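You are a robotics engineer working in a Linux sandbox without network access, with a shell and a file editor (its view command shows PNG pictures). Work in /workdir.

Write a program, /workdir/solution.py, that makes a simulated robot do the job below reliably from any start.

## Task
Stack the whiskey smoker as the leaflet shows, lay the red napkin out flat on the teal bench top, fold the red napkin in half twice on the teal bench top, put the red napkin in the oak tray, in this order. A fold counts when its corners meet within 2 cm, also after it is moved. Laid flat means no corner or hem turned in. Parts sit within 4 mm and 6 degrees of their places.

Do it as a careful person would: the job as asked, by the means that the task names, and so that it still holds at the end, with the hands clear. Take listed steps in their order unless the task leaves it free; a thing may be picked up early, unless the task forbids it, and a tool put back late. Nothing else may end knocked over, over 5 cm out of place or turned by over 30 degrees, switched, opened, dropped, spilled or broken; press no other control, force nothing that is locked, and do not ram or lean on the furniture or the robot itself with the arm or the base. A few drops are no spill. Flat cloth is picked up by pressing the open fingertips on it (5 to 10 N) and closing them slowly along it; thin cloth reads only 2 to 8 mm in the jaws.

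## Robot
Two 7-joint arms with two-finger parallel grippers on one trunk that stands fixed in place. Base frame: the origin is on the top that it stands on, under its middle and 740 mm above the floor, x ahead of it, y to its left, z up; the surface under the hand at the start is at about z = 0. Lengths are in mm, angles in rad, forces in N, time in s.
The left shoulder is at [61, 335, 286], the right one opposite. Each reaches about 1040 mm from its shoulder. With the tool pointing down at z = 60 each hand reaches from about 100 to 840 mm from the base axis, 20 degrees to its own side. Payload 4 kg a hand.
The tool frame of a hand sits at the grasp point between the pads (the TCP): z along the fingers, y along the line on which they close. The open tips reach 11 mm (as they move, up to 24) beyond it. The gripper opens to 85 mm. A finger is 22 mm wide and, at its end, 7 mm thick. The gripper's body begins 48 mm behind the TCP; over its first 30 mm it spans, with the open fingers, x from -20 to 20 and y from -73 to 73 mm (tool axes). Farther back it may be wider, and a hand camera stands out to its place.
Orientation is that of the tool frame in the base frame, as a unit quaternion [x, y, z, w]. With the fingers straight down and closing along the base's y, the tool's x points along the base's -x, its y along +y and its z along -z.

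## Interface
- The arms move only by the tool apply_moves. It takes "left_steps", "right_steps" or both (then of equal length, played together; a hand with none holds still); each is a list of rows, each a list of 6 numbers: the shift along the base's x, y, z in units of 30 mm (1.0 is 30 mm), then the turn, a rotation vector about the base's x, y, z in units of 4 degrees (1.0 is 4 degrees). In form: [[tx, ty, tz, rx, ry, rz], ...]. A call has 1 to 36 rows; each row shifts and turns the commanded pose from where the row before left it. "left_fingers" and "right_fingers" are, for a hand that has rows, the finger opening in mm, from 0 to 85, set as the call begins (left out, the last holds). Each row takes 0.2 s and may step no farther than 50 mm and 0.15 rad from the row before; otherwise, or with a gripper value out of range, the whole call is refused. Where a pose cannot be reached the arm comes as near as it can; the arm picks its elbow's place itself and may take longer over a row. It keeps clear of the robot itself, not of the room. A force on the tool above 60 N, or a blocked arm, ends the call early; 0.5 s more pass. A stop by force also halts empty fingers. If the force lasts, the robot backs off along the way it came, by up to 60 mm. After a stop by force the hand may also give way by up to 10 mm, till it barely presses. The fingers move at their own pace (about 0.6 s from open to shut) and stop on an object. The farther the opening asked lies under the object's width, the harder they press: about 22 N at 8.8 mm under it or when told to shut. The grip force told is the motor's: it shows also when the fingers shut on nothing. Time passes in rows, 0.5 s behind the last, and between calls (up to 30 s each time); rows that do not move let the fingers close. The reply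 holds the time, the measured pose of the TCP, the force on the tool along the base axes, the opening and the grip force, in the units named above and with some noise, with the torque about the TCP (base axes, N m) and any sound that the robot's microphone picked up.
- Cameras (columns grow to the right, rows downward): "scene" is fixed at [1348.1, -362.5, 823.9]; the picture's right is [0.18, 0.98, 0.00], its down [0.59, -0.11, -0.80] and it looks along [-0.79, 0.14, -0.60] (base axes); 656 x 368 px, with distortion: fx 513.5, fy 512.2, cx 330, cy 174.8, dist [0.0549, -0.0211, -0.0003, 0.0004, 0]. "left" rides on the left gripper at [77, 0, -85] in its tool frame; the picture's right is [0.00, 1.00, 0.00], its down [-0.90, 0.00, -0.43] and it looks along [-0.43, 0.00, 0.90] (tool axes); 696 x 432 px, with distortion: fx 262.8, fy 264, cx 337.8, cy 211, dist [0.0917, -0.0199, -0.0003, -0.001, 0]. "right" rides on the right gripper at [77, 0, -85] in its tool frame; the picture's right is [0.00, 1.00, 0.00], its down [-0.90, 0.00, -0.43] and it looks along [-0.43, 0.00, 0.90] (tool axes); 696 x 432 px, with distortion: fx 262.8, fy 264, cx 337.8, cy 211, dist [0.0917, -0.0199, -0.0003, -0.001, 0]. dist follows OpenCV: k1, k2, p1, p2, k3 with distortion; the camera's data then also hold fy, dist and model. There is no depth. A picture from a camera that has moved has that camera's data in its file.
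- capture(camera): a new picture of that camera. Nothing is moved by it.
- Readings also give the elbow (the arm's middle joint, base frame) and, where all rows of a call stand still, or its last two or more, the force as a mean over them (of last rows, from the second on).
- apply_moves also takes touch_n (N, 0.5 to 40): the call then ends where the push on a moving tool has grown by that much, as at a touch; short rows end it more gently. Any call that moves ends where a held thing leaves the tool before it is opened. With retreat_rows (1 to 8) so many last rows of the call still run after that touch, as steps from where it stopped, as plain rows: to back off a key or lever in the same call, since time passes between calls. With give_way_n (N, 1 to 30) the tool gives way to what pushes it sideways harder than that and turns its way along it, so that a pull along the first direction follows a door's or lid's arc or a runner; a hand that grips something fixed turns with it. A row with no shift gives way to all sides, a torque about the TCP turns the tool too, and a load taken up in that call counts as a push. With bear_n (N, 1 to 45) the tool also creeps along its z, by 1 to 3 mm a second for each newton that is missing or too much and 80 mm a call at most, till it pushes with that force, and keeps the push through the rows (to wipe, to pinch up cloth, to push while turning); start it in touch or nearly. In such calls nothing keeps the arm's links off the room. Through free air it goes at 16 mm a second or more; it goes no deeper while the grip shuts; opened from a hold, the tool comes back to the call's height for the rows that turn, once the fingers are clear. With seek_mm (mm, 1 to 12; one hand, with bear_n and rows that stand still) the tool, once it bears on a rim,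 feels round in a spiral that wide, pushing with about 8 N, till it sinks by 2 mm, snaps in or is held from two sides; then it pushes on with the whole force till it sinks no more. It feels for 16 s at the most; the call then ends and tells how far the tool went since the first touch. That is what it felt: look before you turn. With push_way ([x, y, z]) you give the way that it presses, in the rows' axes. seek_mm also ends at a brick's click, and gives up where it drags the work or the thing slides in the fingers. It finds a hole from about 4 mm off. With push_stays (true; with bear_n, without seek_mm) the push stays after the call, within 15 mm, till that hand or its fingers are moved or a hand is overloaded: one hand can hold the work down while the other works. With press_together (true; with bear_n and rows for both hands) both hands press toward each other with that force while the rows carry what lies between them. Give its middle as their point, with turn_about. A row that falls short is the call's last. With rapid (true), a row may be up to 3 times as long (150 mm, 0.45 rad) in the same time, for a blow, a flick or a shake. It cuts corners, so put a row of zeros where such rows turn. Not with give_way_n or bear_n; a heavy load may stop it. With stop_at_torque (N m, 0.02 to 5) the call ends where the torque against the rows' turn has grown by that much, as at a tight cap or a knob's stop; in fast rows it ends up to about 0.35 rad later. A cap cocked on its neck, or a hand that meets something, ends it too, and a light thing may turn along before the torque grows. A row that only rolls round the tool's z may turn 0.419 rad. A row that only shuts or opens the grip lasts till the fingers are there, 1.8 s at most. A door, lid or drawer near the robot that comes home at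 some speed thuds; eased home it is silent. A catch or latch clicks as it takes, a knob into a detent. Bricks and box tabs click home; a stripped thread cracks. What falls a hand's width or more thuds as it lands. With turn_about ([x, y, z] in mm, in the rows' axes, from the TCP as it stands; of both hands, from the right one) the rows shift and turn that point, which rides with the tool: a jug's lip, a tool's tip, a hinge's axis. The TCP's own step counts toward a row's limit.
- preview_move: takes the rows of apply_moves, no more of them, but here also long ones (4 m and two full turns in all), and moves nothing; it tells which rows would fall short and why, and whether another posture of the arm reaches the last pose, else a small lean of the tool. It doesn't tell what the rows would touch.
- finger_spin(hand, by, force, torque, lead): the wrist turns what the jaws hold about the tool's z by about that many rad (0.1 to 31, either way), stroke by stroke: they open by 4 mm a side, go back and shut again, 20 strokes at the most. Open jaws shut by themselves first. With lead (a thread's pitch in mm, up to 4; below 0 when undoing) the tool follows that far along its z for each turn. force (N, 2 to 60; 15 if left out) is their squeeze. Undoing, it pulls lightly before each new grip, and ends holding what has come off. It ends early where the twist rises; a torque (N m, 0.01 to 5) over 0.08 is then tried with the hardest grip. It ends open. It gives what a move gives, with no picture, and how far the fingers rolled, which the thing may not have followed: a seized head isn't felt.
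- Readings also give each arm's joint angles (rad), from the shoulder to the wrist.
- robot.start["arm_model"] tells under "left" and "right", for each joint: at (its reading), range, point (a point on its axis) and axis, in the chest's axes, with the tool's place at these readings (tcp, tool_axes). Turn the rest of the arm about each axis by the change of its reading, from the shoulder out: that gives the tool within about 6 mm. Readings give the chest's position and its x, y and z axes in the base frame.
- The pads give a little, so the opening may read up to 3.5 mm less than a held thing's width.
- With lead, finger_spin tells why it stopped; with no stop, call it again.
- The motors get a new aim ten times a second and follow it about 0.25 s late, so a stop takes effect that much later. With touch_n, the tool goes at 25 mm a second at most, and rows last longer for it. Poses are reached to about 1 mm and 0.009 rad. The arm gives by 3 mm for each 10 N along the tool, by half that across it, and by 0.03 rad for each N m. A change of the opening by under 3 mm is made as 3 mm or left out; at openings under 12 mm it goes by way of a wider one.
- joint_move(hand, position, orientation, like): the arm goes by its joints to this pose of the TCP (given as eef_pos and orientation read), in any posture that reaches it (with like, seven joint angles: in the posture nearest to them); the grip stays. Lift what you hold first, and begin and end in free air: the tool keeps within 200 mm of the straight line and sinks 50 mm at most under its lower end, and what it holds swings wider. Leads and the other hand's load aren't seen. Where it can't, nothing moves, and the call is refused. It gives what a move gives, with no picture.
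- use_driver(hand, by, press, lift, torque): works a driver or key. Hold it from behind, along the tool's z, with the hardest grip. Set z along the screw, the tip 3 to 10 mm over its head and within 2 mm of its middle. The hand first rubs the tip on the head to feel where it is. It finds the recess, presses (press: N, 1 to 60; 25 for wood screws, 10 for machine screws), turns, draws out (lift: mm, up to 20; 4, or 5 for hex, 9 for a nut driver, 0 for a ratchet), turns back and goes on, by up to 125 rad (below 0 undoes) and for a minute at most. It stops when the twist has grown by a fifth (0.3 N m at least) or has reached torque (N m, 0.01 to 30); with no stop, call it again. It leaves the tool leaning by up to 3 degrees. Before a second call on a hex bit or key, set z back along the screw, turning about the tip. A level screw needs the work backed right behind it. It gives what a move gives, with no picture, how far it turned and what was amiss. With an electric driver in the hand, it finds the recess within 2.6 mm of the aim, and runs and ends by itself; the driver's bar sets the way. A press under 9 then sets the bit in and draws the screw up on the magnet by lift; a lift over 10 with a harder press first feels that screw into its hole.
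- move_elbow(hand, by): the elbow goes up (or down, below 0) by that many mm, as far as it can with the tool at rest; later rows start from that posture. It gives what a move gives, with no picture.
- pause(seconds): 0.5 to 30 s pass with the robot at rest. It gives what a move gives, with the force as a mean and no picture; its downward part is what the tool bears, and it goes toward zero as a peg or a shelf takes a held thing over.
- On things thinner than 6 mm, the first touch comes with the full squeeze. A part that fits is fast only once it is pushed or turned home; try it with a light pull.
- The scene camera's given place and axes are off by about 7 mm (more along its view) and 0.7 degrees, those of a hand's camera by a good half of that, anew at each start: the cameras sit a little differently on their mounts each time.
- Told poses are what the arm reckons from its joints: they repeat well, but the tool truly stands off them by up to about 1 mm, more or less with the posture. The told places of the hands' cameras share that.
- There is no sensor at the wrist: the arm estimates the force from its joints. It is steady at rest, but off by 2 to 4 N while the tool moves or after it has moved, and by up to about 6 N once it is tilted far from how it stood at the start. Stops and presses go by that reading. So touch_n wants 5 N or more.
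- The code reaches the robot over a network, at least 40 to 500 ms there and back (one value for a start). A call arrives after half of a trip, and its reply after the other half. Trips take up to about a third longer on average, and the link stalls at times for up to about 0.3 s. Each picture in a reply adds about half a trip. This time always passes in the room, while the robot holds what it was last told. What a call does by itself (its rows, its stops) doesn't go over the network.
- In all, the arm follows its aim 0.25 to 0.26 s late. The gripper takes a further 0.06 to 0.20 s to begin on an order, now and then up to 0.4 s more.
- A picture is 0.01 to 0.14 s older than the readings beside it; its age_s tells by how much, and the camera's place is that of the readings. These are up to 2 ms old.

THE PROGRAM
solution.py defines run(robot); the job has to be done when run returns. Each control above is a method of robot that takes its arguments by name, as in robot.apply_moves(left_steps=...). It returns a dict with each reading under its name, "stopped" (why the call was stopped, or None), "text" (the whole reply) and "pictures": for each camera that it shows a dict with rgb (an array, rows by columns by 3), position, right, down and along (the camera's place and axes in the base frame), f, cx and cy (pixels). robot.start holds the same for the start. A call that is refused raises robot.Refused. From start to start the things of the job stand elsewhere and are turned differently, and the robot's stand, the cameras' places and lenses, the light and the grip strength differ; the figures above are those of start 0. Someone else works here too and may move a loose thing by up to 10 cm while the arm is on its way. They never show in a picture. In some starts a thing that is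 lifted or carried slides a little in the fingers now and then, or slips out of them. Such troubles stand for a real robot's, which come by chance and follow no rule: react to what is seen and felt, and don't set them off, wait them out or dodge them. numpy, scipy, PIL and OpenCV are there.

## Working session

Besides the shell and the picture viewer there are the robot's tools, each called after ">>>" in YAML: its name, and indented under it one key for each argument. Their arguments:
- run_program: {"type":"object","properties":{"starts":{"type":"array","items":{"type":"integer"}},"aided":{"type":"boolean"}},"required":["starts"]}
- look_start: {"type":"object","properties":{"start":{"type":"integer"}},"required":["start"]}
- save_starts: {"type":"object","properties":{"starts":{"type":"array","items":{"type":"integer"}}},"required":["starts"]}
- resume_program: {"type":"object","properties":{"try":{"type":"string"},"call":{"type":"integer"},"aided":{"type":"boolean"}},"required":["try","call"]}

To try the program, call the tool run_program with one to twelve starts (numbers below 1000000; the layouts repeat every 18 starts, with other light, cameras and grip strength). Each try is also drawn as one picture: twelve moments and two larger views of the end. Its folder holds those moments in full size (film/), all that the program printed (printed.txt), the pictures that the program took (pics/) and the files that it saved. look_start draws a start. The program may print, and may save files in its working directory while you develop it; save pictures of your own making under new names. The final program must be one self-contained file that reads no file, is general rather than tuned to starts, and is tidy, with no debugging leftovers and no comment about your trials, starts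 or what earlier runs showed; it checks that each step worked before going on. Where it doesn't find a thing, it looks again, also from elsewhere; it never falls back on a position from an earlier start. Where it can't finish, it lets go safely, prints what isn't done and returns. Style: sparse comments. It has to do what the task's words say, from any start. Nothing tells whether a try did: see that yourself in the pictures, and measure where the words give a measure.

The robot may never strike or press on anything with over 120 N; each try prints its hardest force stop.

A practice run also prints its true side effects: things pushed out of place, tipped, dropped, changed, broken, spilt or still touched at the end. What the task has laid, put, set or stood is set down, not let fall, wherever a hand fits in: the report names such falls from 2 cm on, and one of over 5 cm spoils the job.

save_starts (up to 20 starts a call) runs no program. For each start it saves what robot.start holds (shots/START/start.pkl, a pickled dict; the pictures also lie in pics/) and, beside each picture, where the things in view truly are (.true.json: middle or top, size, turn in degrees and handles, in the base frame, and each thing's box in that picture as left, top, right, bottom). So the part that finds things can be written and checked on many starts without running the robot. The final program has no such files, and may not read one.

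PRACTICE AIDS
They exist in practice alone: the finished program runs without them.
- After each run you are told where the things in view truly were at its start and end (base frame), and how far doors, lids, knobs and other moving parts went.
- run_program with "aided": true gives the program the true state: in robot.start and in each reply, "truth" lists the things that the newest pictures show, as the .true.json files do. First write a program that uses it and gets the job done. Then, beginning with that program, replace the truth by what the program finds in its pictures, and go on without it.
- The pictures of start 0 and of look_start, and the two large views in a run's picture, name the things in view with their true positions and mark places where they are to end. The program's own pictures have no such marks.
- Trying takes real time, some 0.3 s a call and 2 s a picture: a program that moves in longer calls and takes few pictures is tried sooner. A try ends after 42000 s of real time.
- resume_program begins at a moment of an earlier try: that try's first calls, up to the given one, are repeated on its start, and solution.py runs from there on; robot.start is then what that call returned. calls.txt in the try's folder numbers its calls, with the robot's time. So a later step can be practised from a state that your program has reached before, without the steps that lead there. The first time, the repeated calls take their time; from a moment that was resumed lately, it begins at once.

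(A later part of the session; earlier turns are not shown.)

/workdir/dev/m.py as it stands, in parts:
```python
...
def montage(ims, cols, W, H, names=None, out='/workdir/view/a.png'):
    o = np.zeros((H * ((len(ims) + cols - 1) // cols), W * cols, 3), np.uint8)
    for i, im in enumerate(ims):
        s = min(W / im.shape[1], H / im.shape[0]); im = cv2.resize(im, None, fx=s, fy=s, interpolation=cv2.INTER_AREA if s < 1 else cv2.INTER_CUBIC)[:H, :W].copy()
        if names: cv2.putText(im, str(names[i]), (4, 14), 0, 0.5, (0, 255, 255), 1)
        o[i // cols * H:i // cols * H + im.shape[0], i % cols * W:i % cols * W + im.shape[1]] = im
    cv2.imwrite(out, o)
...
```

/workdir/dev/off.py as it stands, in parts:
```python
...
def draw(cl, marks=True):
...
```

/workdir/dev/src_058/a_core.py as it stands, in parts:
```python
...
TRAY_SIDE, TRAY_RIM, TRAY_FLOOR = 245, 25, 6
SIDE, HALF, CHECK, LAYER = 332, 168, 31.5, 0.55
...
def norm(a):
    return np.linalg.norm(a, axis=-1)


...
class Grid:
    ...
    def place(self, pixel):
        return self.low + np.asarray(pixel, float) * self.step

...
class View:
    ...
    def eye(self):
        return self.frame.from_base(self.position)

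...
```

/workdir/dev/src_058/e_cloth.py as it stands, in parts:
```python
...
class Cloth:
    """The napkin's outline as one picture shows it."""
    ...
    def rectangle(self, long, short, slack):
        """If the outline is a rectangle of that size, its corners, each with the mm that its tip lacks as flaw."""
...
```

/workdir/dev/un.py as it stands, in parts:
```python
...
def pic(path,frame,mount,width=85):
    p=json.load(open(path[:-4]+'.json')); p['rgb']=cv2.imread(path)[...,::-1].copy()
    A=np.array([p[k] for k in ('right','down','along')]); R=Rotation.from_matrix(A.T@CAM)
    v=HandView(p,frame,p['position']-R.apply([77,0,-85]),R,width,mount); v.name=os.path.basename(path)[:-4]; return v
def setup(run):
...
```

>>> run_program:
  starts: [154,155,156,157,158,159,160,161,162,163,164,165]

```text
start 154: the program ran to its end; ended at 416 s after 202 calls; force stops 0; side effects: none; picture: runs/059_start154/film.png
truly, at the start (base frame, mm): slate coaster middle [613.0, -176.0, 9.0], turned 108.0 degrees; tasting glass middle [786.0, -241.0, 33.0], turned 147.0 degrees; smoker chimney middle [659.0, -411.0, 18.0], turned 167.0 degrees; chip basket middle [532.0, -369.0, 12.0], turned 110.0 degrees; smoker lid middle [495.0, -277.0, 16.0], turned 148.0 degrees; red napkin middle [398.0, -69.0, 21.0], its own corners [[453.0, -134.0, 1.0], [340.0, -124.0, 1.0], [337.0, 47.0, 1.0], [497.0, -27.0, 1.0]], 31% lying open; teal bench top top [318.0, -177.0, 0.0], turned 135.0 degrees; tray top [173.0, 152.0, 6.0], turned 135.0 degrees; leaflet middle [440.0, -507.0, 133.0], turned 127.0 degrees; oak tray middle [173.0, 152.0, 13.0], turned 135.0 degrees
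truly, at the end (base frame, mm): slate coaster middle [686.0, -246.0, 9.0], turned 103.0 degrees; tasting glass middle [686.0, -246.0, 44.0], turned 151.0 degrees; smoker chimney middle [687.0, -246.0, 87.0], turned -178.0 degrees; smoker lid middle [686.0, -246.0, 121.0], turned 148.0 degrees; red napkin middle [162.0, 150.0, 9.0], its own corners [[54.0, 141.0, 13.0], [51.0, 150.0, 7.0], [54.0, 150.0, 8.0], [50.0, 144.0, 11.0]], 25% lying open; teal bench top top [318.0, -177.0, 0.0], turned 135.0 degrees; tray top [173.0, 152.0, 6.0], turned 135.0 degrees; oak tray middle [173.0, 152.0, 13.0], turned 135.0 degrees; leaflet middle [440.0, -507.0, 133.0], turned 127.0 degrees
done

start 155: the program ran to its end; ended at 389 s after 217 calls; force stops 0; side effects: none; picture: runs/059_start155/film.png
truly, at the start (base frame, mm): slate coaster middle [629.0, -223.0, 9.0], turned 116.0 degrees; tasting glass middle [745.0, -310.0, 33.0], turned 147.0 degrees; smoker chimney middle [664.0, -400.0, 18.0], turned 123.0 degrees; chip basket middle [547.0, -320.0, 12.0], turned 129.0 degrees; smoker lid middle [460.0, -311.0, 16.0], turned 138.0 degrees; red napkin middle [398.0, -69.0, 21.0], its own corners [[453.0, -134.0, 1.0], [340.0, -124.0, 1.0], [337.0, 47.0, 1.0], [497.0, -27.0, 1.0]], 31% lying open; teal bench top top [318.0, -177.0, 0.0], turned 135.0 degrees; tray top [173.0, 152.0, 6.0], turned 135.0 degrees; leaflet middle [439.0, -551.0, 133.0], turned 140.0 degrees
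truly, at the end (base frame, mm): slate coaster middle [676.0, -259.0, 9.0], turned 118.0 degrees; tasting glass middle [675.0, -258.0, 44.0], turned 159.0 degrees; smoker chimney middle [675.0, -259.0, 87.0], turned 137.0 degrees; smoker lid middle [675.0, -259.0, 121.0], turned 141.0 degrees; red napkin middle [162.0, 154.0, 11.0], its own corners [[53.0, 144.0, 13.0], [48.0, 149.0, 7.0], [53.0, 151.0, 8.0], [52.0, 148.0, 10.0]], 25% lying open; teal bench top top [318.0, -177.0, 0.0], turned 135.0 degrees; tray top [173.0, 152.0, 6.0], turned 135.0 degrees; oak tray middle [173.0, 152.0, 13.0], turned 135.0 degrees; leaflet middle [439.0, -551.0, 133.0], turned 140.0 degrees
done

start 156: the program ran to its end; ended at 394 s after 231 calls; force stops 0; side effects: none; picture: runs/059_start156/film.png
truly, at the start (base frame, mm): slate coaster middle [605.0, -236.0, 9.0], turned 110.0 degrees; tasting glass middle [753.0, -362.0, 33.0], turned 113.0 degrees; smoker chimney middle [635.0, -419.0, 18.0], turned 140.0 degrees; chip basket middle [549.0, -339.0, 12.0], turned 147.0 degrees; smoker lid middle [468.0, -308.0, 16.0], turned 145.0 degrees; red napkin middle [398.0, -69.0, 21.0], its own corners [[453.0, -134.0, 1.0], [340.0, -124.0, 1.0], [337.0, 47.0, 1.0], [497.0, -27.0, 1.0]], 31% lying open; teal bench top top [318.0, -177.0, 0.0], turned 135.0 degrees; tray top [173.0, 152.0, 6.0], turned 135.0 degrees; leaflet middle [406.0, -470.0, 133.0], turned 140.0 degrees
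truly, at the end (base frame, mm): slate coaster middle [659.0, -279.0, 9.0], turned 108.0 degrees; tasting glass middle [658.0, -278.0, 44.0], turned 128.0 degrees; smoker chimney middle [659.0, -278.0, 87.0], turned 153.0 degrees; smoker lid middle [659.0, -278.0, 121.0], turned 146.0 degrees; red napkin middle [167.0, 144.0, 9.0], its own corners [[62.0, 136.0, 15.0], [63.0, 134.0, 25.0], [57.0, 135.0, 13.0], [58.0, 136.0, 13.0]], 26% lying open; teal bench top top [318.0, -177.0, 0.0], turned 135.0 degrees; tray top [173.0, 152.0, 6.0], turned 135.0 degrees; oak tray middle [173.0, 152.0, 13.0], turned 135.0 degrees; leaflet middle [406.0, -470.0, 133.0], turned 140.0 degrees
done

start 157: the program ran to its end; ended at 362 s after 202 calls; force stops 0; side effects: none; picture: runs/059_start157/film.png
truly, at the start (base frame, mm): slate coaster middle [654.0, -209.0, 9.0], turned 117.0 degrees; tasting glass middle [738.0, -324.0, 33.0], turned 132.0 degrees; smoker chimney middle [623.0, -433.0, 18.0], turned 155.0 degrees; chip basket middle [585.0, -316.0, 12.0], turned 120.0 degrees; smoker lid middle [493.0, -397.0, 16.0], turned 163.0 degrees; red napkin middle [398.0, -69.0, 21.0], its own corners [[453.0, -134.0, 1.0], [340.0, -124.0, 1.0], [337.0, 47.0, 1.0], [497.0, -27.0, 1.0]], 31% lying open; teal bench top top [318.0, -177.0, 0.0], turned 135.0 degrees; tray top [173.0, 152.0, 6.0], turned 135.0 degrees; leaflet middle [433.0, -565.0, 133.0], turned 130.0 degrees
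truly, at the end (base frame, mm): slate coaster middle [694.0, -247.0, 9.0], turned 117.0 degrees; tasting glass middle [694.0, -248.0, 44.0], turned 145.0 degrees; smoker chimney middle [693.0, -249.0, 87.0], turned 175.0 degrees; smoker lid middle [693.0, -249.0, 121.0], turned 178.0 degrees; red napkin middle [163.0, 149.0, 9.0], its own corners [[56.0, 139.0, 13.0], [49.0, 150.0, 7.0], [49.0, 144.0, 11.0], [60.0, 148.0, 14.0]], 26% lying open; teal bench top top [318.0, -177.0, 0.0], turned 135.0 degrees; tray top [173.0, 152.0, 6.0], turned 135.0 degrees; oak tray middle [173.0, 152.0, 13.0], turned 135.0 degrees; leaflet middle [433.0, -565.0, 133.0], turned 130.0 degrees
done

start 158: the program ran to its end; ended at 441 s after 255 calls; force stops 0; side effects: none; picture: runs/059_start158/film.png
truly, at the start (base frame, mm): slate coaster middle [576.0, -206.0, 9.0], turned 142.0 degrees; tasting glass middle [658.0, -335.0, 33.0], turned 131.0 degrees; smoker chimney middle [486.0, -413.0, 18.0], turned 116.0 degrees; chip basket middle [397.0, -351.0, 12.0], turned 155.0 degrees; smoker lid middle [453.0, -259.0, 16.0], turned 112.0 degrees; red napkin middle [398.0, -69.0, 21.0], its own corners [[453.0, -134.0, 1.0], [340.0, -124.0, 1.0], [337.0, 47.0, 1.0], [497.0, -27.0, 1.0]], 31% lying open; teal bench top top [318.0, -177.0, 0.0], turned 135.0 degrees; tray top [173.0, 152.0, 6.0], turned 135.0 degrees; leaflet middle [396.0, -550.0, 133.0], turned 135.0 degrees
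truly, at the end (base frame, mm): slate coaster middle [654.0, -281.0, 9.0], turned 142.0 degrees; tasting glass middle [654.0, -281.0, 44.0], turned 105.0 degrees; smoker chimney middle [655.0, -281.0, 87.0], turned 133.0 degrees; smoker lid middle [654.0, -281.0, 121.0], turned 106.0 degrees; red napkin middle [160.0, 151.0, 9.0], its own corners [[50.0, 145.0, 11.0], [54.0, 137.0, 10.0], [55.0, 141.0, 11.0], [54.0, 145.0, 11.0]], 25% lying open; teal bench top top [318.0, -177.0, 0.0], turned 135.0 degrees; tray top [173.0, 152.0, 6.0], turned 135.0 degrees; oak tray middle [173.0, 152.0, 13.0], turned 135.0 degrees; leaflet middle [396.0, -550.0, 133.0], turned 135.0 degrees
done

start 159: the program ran to its end; ended at 449 s after 245 calls; force stops 0; side effects: none; picture: runs/059_start159/film.png
truly, at the start (base frame, mm): slate coaster middle [668.0, -196.0, 9.0], turned 152.0 degrees; tasting glass middle [774.0, -303.0, 33.0], turned 160.0 degrees; smoker chimney middle [633.0, -416.0, 18.0], turned 112.0 degrees; chip basket middle [593.0, -317.0, 12.0], turned 100.0 degrees; smoker lid middle [483.0, -258.0, 16.0], turned 136.0 degrees; red napkin middle [398.0, -69.0, 21.0], its own corners [[453.0, -134.0, 1.0], [340.0, -124.0, 1.0], [337.0, 47.0, 1.0], [497.0, -27.0, 1.0]], 31% lying open; teal bench top top [318.0, -177.0, 0.0], turned 135.0 degrees; tray top [173.0, 152.0, 6.0], turned 135.0 degrees; leaflet middle [425.0, -526.0, 133.0], turned 154.0 degrees; oak tray middle [173.0, 152.0, 13.0], turned 135.0 degrees
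truly, at the end (base frame, mm): slate coaster middle [702.0, -232.0, 9.0], turned 149.0 degrees; tasting glass middle [703.0, -231.0, 44.0], turned 166.0 degrees; smoker chimney middle [703.0, -232.0, 87.0], turned 130.0 degrees; smoker lid middle [702.0, -231.0, 121.0], turned 135.0 degrees; red napkin middle [157.0, 150.0, 12.0], its own corners [[48.0, 149.0, 16.0], [47.0, 148.0, 8.0], [43.0, 150.0, 7.0], [50.0, 151.0, 18.0]], 25% lying open; teal bench top top [318.0, -177.0, 0.0], turned 135.0 degrees; tray top [173.0, 152.0, 6.0], turned 135.0 degrees; oak tray middle [173.0, 152.0, 13.0], turned 135.0 degrees; leaflet middle [425.0, -526.0, 133.0], turned 154.0 degrees
done

start 160: the program ran to its end; ended at 388 s after 202 calls; force stops 0; side effects: none; picture: runs/059_start160/film.png
truly, at the start (base frame, mm): slate coaster middle [662.0, -182.0, 9.0], turned 110.0 degrees; tasting glass middle [762.0, -348.0, 33.0], turned 119.0 degrees; smoker chimney middle [638.0, -471.0, 18.0], turned 158.0 degrees; chip basket middle [429.0, -332.0, 12.0], turned 121.0 degrees; smoker lid middle [466.0, -236.0, 16.0], turned 144.0 degrees; red napkin middle [398.0, -69.0, 21.0], its own corners [[453.0, -134.0, 1.0], [340.0, -124.0, 1.0], [337.0, 47.0, 1.0], [497.0, -27.0, 1.0]], 31% lying open; tray top [173.0, 152.0, 6.0], turned 135.0 degrees; leaflet middle [401.0, -543.0, 133.0], turned 144.0 degrees
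truly, at the end (base frame, mm): slate coaster middle [709.0, -227.0, 9.0], turned 113.0 degrees; tasting glass middle [708.0, -227.0, 44.0], turned 132.0 degrees; smoker chimney middle [708.0, -228.0, 87.0], turned -180.0 degrees; smoker lid middle [707.0, -230.0, 121.0], turned 141.0 degrees; red napkin middle [158.0, 146.0, 9.0], its own corners [[50.0, 143.0, 10.0], [45.0, 149.0, 7.0], [45.0, 147.0, 10.0], [52.0, 151.0, 11.0]], 24% lying open; teal bench top top [318.0, -177.0, 0.0], turned 135.0 degrees; tray top [173.0, 152.0, 6.0], turned 135.0 degrees; oak tray middle [173.0, 152.0, 13.0], turned 135.0 degrees; leaflet middle [401.0, -543.0, 133.0], turned 144.0 degrees
done

start 161: the program ran to its end; ended at 445 s after 210 calls; force stops 0; side effects: none; picture: runs/059_start161/film.png
truly, at the start (base frame, mm): slate coaster middle [623.0, -128.0, 9.0], turned 158.0 degrees; tasting glass middle [736.0, -229.0, 33.0], turned 124.0 degrees; smoker chimney middle [683.0, -404.0, 18.0], turned 156.0 degrees; chip basket middle [641.0, -323.0, 12.0], turned 97.0 degrees; smoker lid middle [551.0, -269.0, 16.0], turned 104.0 degrees; red napkin middle [398.0, -69.0, 21.0], its own corners [[453.0, -134.0, 1.0], [340.0, -124.0, 1.0], [337.0, 47.0, 1.0], [497.0, -27.0, 1.0]], 31% lying open; teal bench top top [318.0, -177.0, 0.0], turned 135.0 degrees; tray top [173.0, 152.0, 6.0], turned 135.0 degrees; leaflet middle [413.0, -463.0, 133.0], turned 128.0 degrees
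truly, at the end (base frame, mm): slate coaster middle [712.0, -219.0, 9.0], turned 157.0 degrees; tasting glass middle [712.0, -219.0, 44.0], turned 136.0 degrees; smoker chimney middle [711.0, -218.0, 87.0], turned 172.0 degrees; smoker lid middle [711.0, -218.0, 121.0], turned 106.0 degrees; red napkin middle [151.0, 155.0, 11.0], its own corners [[45.0, 165.0, 22.0], [52.0, 152.0, 7.0], [41.0, 161.0, 14.0], [44.0, 163.0, 22.0]], 24% lying open; teal bench top top [318.0, -177.0, 0.0], turned 135.0 degrees; tray top [173.0, 152.0, 6.0], turned 135.0 degrees; oak tray middle [173.0, 152.0, 13.0], turned 135.0 degrees; leaflet middle [413.0, -463.0, 133.0], turned 128.0 degrees
done

start 162: the program ran to its end; ended at 524 s after 248 calls; force stops 0; side effects: none; picture: runs/059_start162/film.png
truly, at the start (base frame, mm): slate coaster middle [655.0, -147.0, 9.0], turned 132.0 degrees; tasting glass middle [657.0, -324.0, 33.0], turned 142.0 degrees; smoker chimney middle [587.0, -459.0, 18.0], turned 145.0 degrees; chip basket middle [500.0, -401.0, 12.0], turned 111.0 degrees; smoker lid middle [518.0, -288.0, 16.0], turned 101.0 degrees; red napkin middle [398.0, -69.0, 21.0], its own corners [[453.0, -134.0, 1.0], [340.0, -124.0, 1.0], [337.0, 47.0, 1.0], [497.0, -27.0, 1.0]], 31% lying open; teal bench top top [318.0, -177.0, 0.0], turned 135.0 degrees; leaflet middle [433.0, -564.0, 133.0], turned 133.0 degrees; oak tray middle [173.0, 152.0, 13.0], turned 135.0 degrees
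truly, at the end (base frame, mm): slate coaster middle [719.0, -214.0, 9.0], turned 133.0 degrees; tasting glass middle [718.0, -213.0, 44.0], turned 161.0 degrees; smoker chimney middle [719.0, -214.0, 87.0], turned 169.0 degrees; smoker lid middle [719.0, -214.0, 121.0], turned 9.0 degrees; red napkin middle [163.0, 146.0, 9.0], its own corners [[53.0, 139.0, 12.0], [51.0, 152.0, 7.0], [55.0, 145.0, 8.0], [57.0, 143.0, 11.0]], 27% lying open; teal bench top top [318.0, -177.0, 0.0], turned 135.0 degrees; tray top [173.0, 152.0, 6.0], turned 135.0 degrees; oak tray middle [173.0, 152.0, 13.0], turned 135.0 degrees; leaflet middle [433.0, -564.0, 133.0], turned 133.0 degrees
done

start 163: the program ran to its end; ended at 926 s after 508 calls; force stops 0; side effects: none; picture: runs/059_start163/film.png
truly, at the start (base frame, mm): slate coaster middle [656.0, -227.0, 9.0], turned 155.0 degrees; tasting glass middle [729.0, -394.0, 33.0], turned 121.0 degrees; smoker chimney middle [650.0, -440.0, 18.0], turned 133.0 degrees; chip basket middle [570.0, -326.0, 12.0], turned 152.0 degrees; smoker lid middle [516.0, -246.0, 16.0], turned 134.0 degrees; red napkin middle [398.0, -69.0, 21.0], its own corners [[453.0, -134.0, 1.0], [340.0, -124.0, 1.0], [337.0, 47.0, 1.0], [497.0, -27.0, 1.0]], 31% lying open; teal bench top top [318.0, -177.0, 0.0], turned 135.0 degrees; tray top [173.0, 152.0, 6.0], turned 135.0 degrees; leaflet middle [407.0, -475.0, 133.0], turned 152.0 degrees; oak tray middle [173.0, 152.0, 13.0], turned 135.0 degrees
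truly, at the end (base frame, mm): slate coaster middle [681.0, -254.0, 9.0], turned 153.0 degrees; tasting glass middle [681.0, -253.0, 44.0], turned 135.0 degrees; smoker chimney middle [681.0, -253.0, 87.0], turned 120.0 degrees; smoker lid middle [681.0, -253.0, 121.0], turned 131.0 degrees; red napkin middle [159.0, 147.0, 10.0], its own corners [[48.0, 151.0, 12.0], [46.0, 151.0, 7.0], [54.0, 135.0, 15.0], [57.0, 136.0, 9.0]], 26% lying open; teal bench top top [318.0, -177.0, 0.0], turned 135.0 degrees; tray top [173.0, 152.0, 6.0], turned 135.0 degrees; oak tray middle [173.0, 152.0, 13.0], turned 135.0 degrees; leaflet middle [407.0, -475.0, 133.0], turned 152.0 degrees
done

start 164: the program ran to its end; ended at 371 s after 218 calls; force stops 0; side effects: none; picture: runs/059_start164/film.png
truly, at the start (base frame, mm): slate coaster middle [586.0, -248.0, 9.0], turned 144.0 degrees; tasting glass middle [740.0, -219.0, 33.0], turned 102.0 degrees; smoker chimney middle [705.0, -340.0, 18.0], turned 163.0 degrees; chip basket middle [564.0, -416.0, 12.0], turned 151.0 degrees; smoker lid middle [467.0, -295.0, 16.0], turned 140.0 degrees; red napkin middle [398.0, -69.0, 21.0], its own corners [[453.0, -134.0, 1.0], [340.0, -124.0, 1.0], [337.0, 47.0, 1.0], [497.0, -27.0, 1.0]], 31% lying open; teal bench top top [318.0, -177.0, 0.0], turned 135.0 degrees; tray top [173.0, 152.0, 6.0], turned 135.0 degrees; leaflet middle [442.0, -504.0, 133.0], turned 134.0 degrees
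truly, at the end (base frame, mm): slate coaster middle [601.0, -330.0, 9.0], turned 139.0 degrees; tasting glass middle [602.0, -329.0, 44.0], turned 96.0 degrees; smoker chimney middle [602.0, -330.0, 87.0], turned 164.0 degrees; smoker lid middle [602.0, -330.0, 121.0], turned 120.0 degrees; red napkin middle [160.0, 146.0, 9.0], its own corners [[53.0, 135.0, 13.0], [46.0, 142.0, 7.0], [51.0, 144.0, 8.0], [50.0, 139.0, 13.0]], 25% lying open; teal bench top top [318.0, -177.0, 0.0], turned 135.0 degrees; tray top [173.0, 152.0, 6.0], turned 135.0 degrees; oak tray middle [173.0, 152.0, 13.0], turned 135.0 degrees; leaflet middle [442.0, -504.0, 133.0], turned 134.0 degrees
done

start 165: the program ran to its end; ended at 482 s after 268 calls; force stops 0; side effects: none; picture: runs/059_start165/film.png
truly, at the start (base frame, mm): slate coaster middle [594.0, -215.0, 9.0], turned 125.0 degrees; tasting glass middle [728.0, -304.0, 33.0], turned 160.0 degrees; smoker chimney middle [594.0, -460.0, 18.0], turned 141.0 degrees; chip basket middle [562.0, -324.0, 12.0], turned 134.0 degrees; smoker lid middle [469.0, -297.0, 16.0], turned 124.0 degrees; red napkin middle [398.0, -69.0, 21.0], its own corners [[453.0, -134.0, 1.0], [340.0, -124.0, 1.0], [337.0, 47.0, 1.0], [497.0, -27.0, 1.0]], 31% lying open; teal bench top top [318.0, -177.0, 0.0], turned 135.0 degrees; tray top [173.0, 152.0, 6.0], turned 135.0 degrees; leaflet middle [454.0, -549.0, 133.0], turned 138.0 degrees; oak tray middle [173.0, 152.0, 13.0], turned 135.0 degrees
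truly, at the end (base frame, mm): slate coaster middle [671.0, -268.0, 9.0], turned 124.0 degrees; tasting glass middle [671.0, -267.0, 44.0], turned 171.0 degrees; smoker chimney middle [672.0, -267.0, 87.0], turned 160.0 degrees; smoker lid middle [671.0, -268.0, 121.0], turned 125.0 degrees; red napkin middle [159.0, 148.0, 8.0], its own corners [[52.0, 138.0, 9.0], [47.0, 142.0, 10.0], [50.0, 138.0, 7.0], [50.0, 138.0, 8.0]], 26% lying open; teal bench top top [318.0, -177.0, 0.0], turned 135.0 degrees; tray top [173.0, 152.0, 6.0], turned 135.0 degrees; oak tray middle [173.0, 152.0, 13.0], turned 135.0 degrees; leaflet middle [454.0, -549.0, 133.0], turned 138.0 degrees
done
```

```bash
cd /workdir; cp -r src dev/src_059; cat src/[a-z]_*.py | cmp - solution.py && echo same; ls runs/059_start163; python3 - <<'E'
import numpy as np
from scipy.spatial.distance import pdist
D={154:([[686,-246],[686,-246],[687,-246],[686,-246]],[[54,141,13],[51,150,7],[54,150,8],[50,144,11]]),
155:([[676,-259],[675,-258],[675,-259],[675,-259]],[[53,144,13],[48,149,7],[53,151,8],[52,148,10]]),
156:([[659,-279],[658,-278],[659,-278],[659,-278]],[[62,136,15],[63,134,25],[57,135,13],[58,136,13]]),
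157:([[694,-247],[694,-248],[693,-249],[693,-249]],[[56,139,13],[49,150,7],[49,144,11],[60,148,14]]),
158:([[654,-281],[654,-281],[655,-281],[654,-281]],[[50,145,11],[54,137,10],[55,141,11],[54,145,11]]),
159:([[702,-232],[703,-231],[703,-232],[702,-231]],[[48,149,16],[47,148,8],[43,150,7],[50,151,18]]),
160:([[709,-227],[708,-227],[708,-228],[707,-230]],[[50,143,10],[45,149,7],[45,147,10],[52,151,11]]),
161:([[712,-219],[712,-219],[711,-218],[711,-218]],[[45,165,22],[52,152,7],[41,161,14],[44,163,22]]),
162:([[719,-214],[718,-213],[719,-214],[719,-214]],[[53,139,12],[51,152,7],[55,145,8],[57,143,11]]),
163:([[681,-254],[681,-253],[681,-253],[681,-253]],[[48,151,12],[46,151,7],[54,135,15],[57,136,9]]),
164:([[601,-330],[602,-329],[602,-330],[602,-330]],[[53,135,13],[46,142,7],[51,144,8],[50,139,13]]),
165:([[671,-268],[671,-267],[672,-267],[671,-268]],[[52,138,9],[47,142,10],[50,138,7],[50,138,8]])}
for s,(p,c) in D.items():
    p=np.array(p,float);c=np.array(c,float)
    print(s,'stack max off %.1f'%pdist(p).max(),'corners flat %.1f 3d %.1f'%(pdist(c[:,:2]).max(),pdist(c).max()))
E
```

```text
same
calls.txt
film
film.png
pics
printed.txt
solution.py
154 stack max off 1.0 corners flat 9.5 3d 11.2
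155 stack max off 1.4 corners flat 7.1 3d 9.3
156 stack max off 1.4 corners flat 6.1 3d 13.5
157 stack max off 2.2 corners flat 13.0 3d 14.4
158 stack max off 1.0 corners flat 8.9 3d 9.0
159 stack max off 1.4 corners flat 7.1 3d 13.1
160 stack max off 3.6 corners flat 8.2 3d 8.4
161 stack max off 1.4 corners flat 14.8 3d 21.0
162 stack max off 1.4 corners flat 13.2 3d 14.1
163 stack max off 1.0 corners flat 18.6 3d 19.6
164 stack max off 1.4 corners flat 9.9 3d 11.6
165 stack max off 1.4 corners flat 6.4 3d 6.5
```

View /workdir/runs/059_start161/film.png

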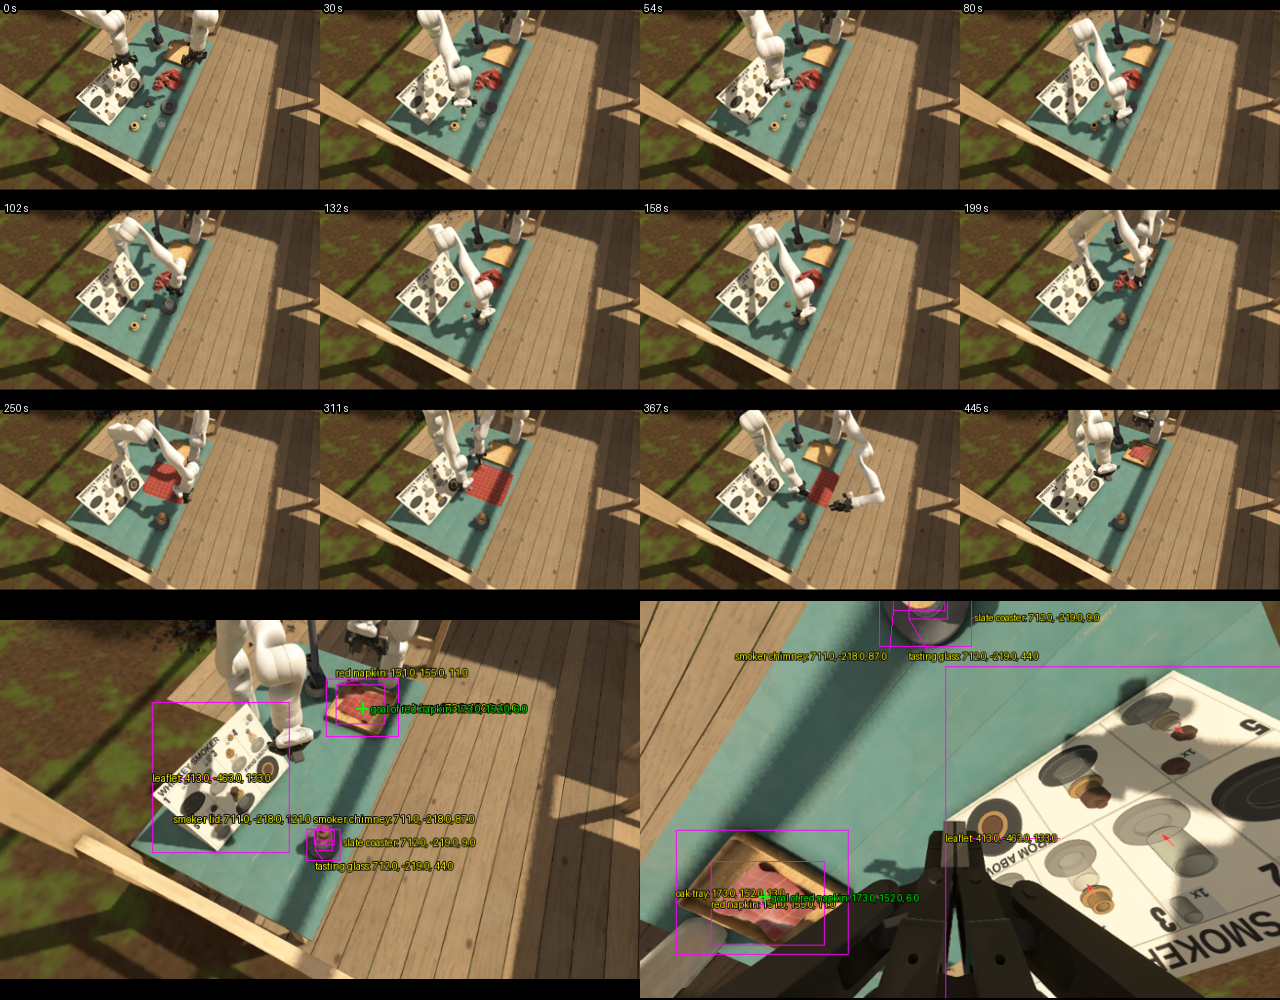

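View /workdir/runs/059_start163/film.png

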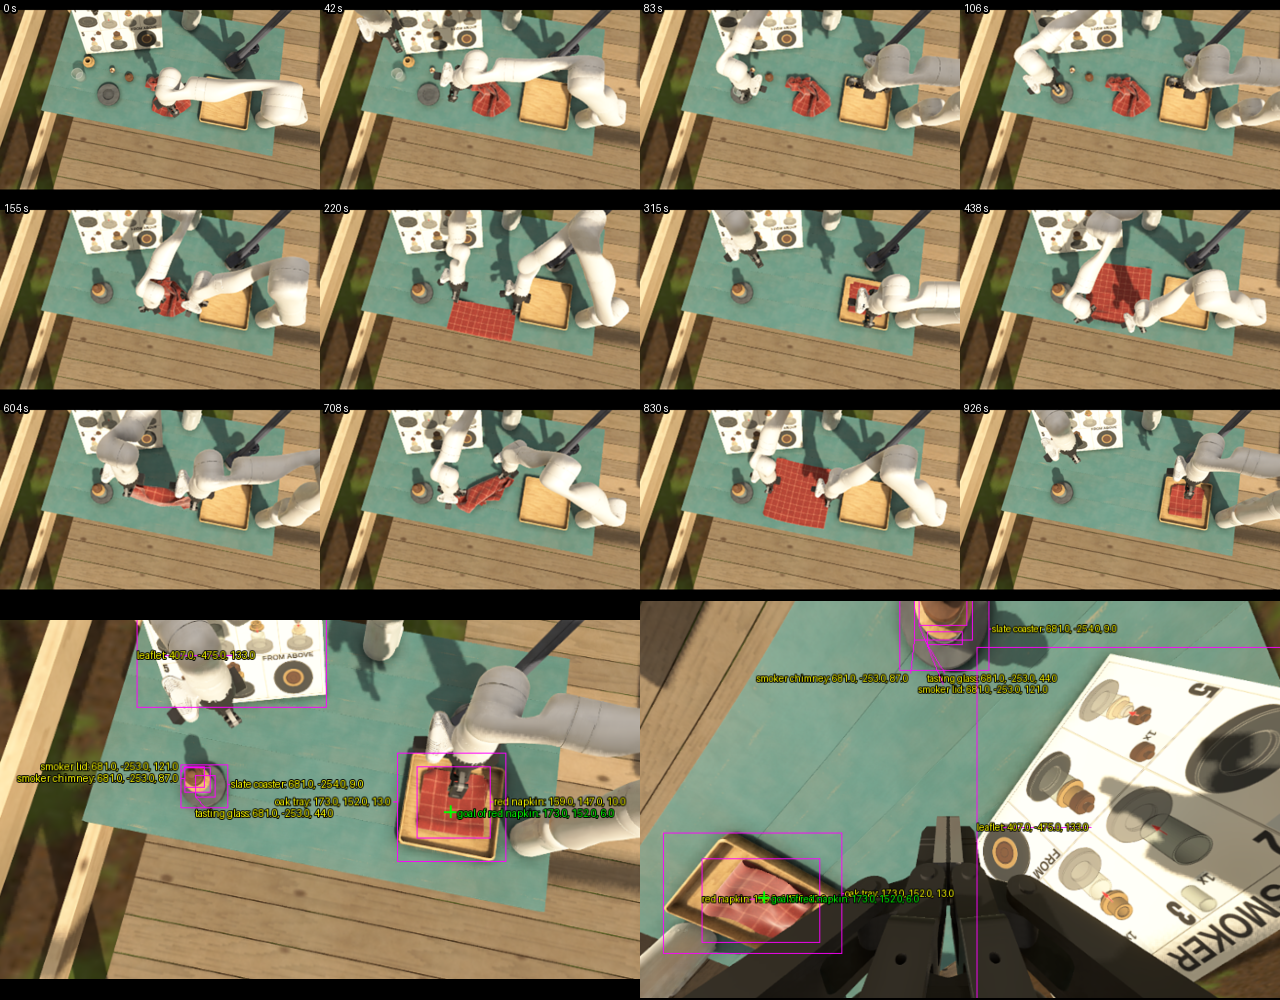

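```bash
cd /workdir; head -5 runs/059_start163/calls.txt | cut -c1-260; echo; for s in $(seq 154 165); do d=runs/059_start$s; echo $s "pics R $(ls $d/pics/*_right.png | wc -l) L $(ls $d/pics/*_left.png | wc -l)" "stops: $(grep -ciE 'left the tool|slip|thud|blocked|force stop' $d/calls.txt)" "| $(cat $d/printed.txt | tr '\n' ' ')"; done
cat > dev/t43.py <<'E'
from un import *
ims=[];names=[]
for s in range(154,166):
    run='059_start%d'%s; a,b,R,L=setup(run)
    v=pic(L[-1],a.frame,a.mount['left'])
    c=Cloth(v,b.tray.mean(0),200,TRAY_FLOOR+4); k=c.rectangle(HALF-3,HALF-3,60)
    sides=list(zip(k,k[1:]+k[:1])); out=[]
    for r in R:
        w=pic(r,a.frame,a.mount['right'])
        if w.eye[2]>490 and r>L[4]:
            q=Cloth(w).rectangle(SIDE,SIDE,13); out.append(q and round(max(x.flaw for x in q)))
    print(s,[round(x.flaw) for x in sorted(k,key=lambda x:x.place.sum())],[round(norm(x.place-y.place)) for x,y in sides],out,flush=True)
    ims.append(draw(c)[80:520,80:520]); names.append(str(s))
    if s==163:
        for l in L[5:-1]:
            v=pic(l,a.frame,a.mount['left'])
            if v.eye[2]>390:
                c=Cloth(v,b.tray.mean(0),200,TRAY_FLOOR+4)
                if c.area>15000 and norm(c.middle-b.tray.mean(0))<60:
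                    k=c.rectangle(HALF-3,HALF-3,60)
                    print('  earlier',v.name,k and [round(x.flaw) for x in sorted(k,key=lambda x:x.place.sum())],k and [round(norm(x.place-y.place)) for x,y in zip(k,k[1:]+k[:1])])
                    ims.append(draw(c)[80:520,80:520]); names.append('163 '+v.name[:3])
montage(ims,5,280,280,names)
E
cd dev && timeout 560 python3 t43.py
```

```text
1 1.4 s apply_moves
2 4.7 s joint_move
3 6.5 s joint_move
4 7.3 s apply_moves
5 7.4 s capture

154 pics R 28 L 12 stops: 0 | done 
155 pics R 31 L 12 stops: 0 | done 
156 pics R 31 L 14 stops: 0 | done 
157 pics R 29 L 12 stops: 0 | done 
158 pics R 36 L 15 stops: 0 | done 
159 pics R 33 L 14 stops: 0 | done 
160 pics R 30 L 12 stops: 0 | done 
161 pics R 29 L 13 stops: 0 | done 
162 pics R 45 L 12 stops: 0 | done 
163 pics R 57 L 28 stops: 0 | done 
164 pics R 31 L 13 stops: 0 | done 
165 pics R 34 L 16 stops: 0 | done 
154 [2, 8, 4, 1] [162, 170, 168, 168] [None, 24, 13, 7]
155 [2, 2, 5, 2] [161, 175, 154, 163] [None, 24, 11, 11]
156 [2, 6, 4, 1] [161, 171, 167, 172] [None, None, None, 11, 8]
157 [9, 8, 4, 3] [159, 175, 169, 178] [None, 26, 14, 9]
158 [1, 9, 4, 1] [163, 175, 166, 166] [None, None, 23, 16, 14, 12]
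159 [1, 4, 2, 1] [156, 170, 155, 158] [None, None, None, 13, 24, 26, 7]
160 [4, 3, 3, 1] [152, 171, 166, 169] [None, 27, 12, 5]
161 [3, 4, 0, 6] [156, 179, 157, 169] [None, 22, None, 8]
162 [5, 4, 8, 2] [164, 175, 168, 171] [None, None, 12, 7]
163 [11, 11, 3, 2] [167, 173, 168, 173] [None, 18, 6, None, None, None, None, None, None, 12, 13, None, None, None, None, None, 10, None, None, None, None, None, None, 12, None, 9]
  earlier 203_left [17, 4, 0, 3] [157, 175, 169, 188]
164 [3, 5, 4, 1] [160, 170, 168, 165] [None, 25, None, None, 16, None]
165 [4, 1, 5, 1] [154, 171, 169, 165] [None, None, None, None, None, 10]
```

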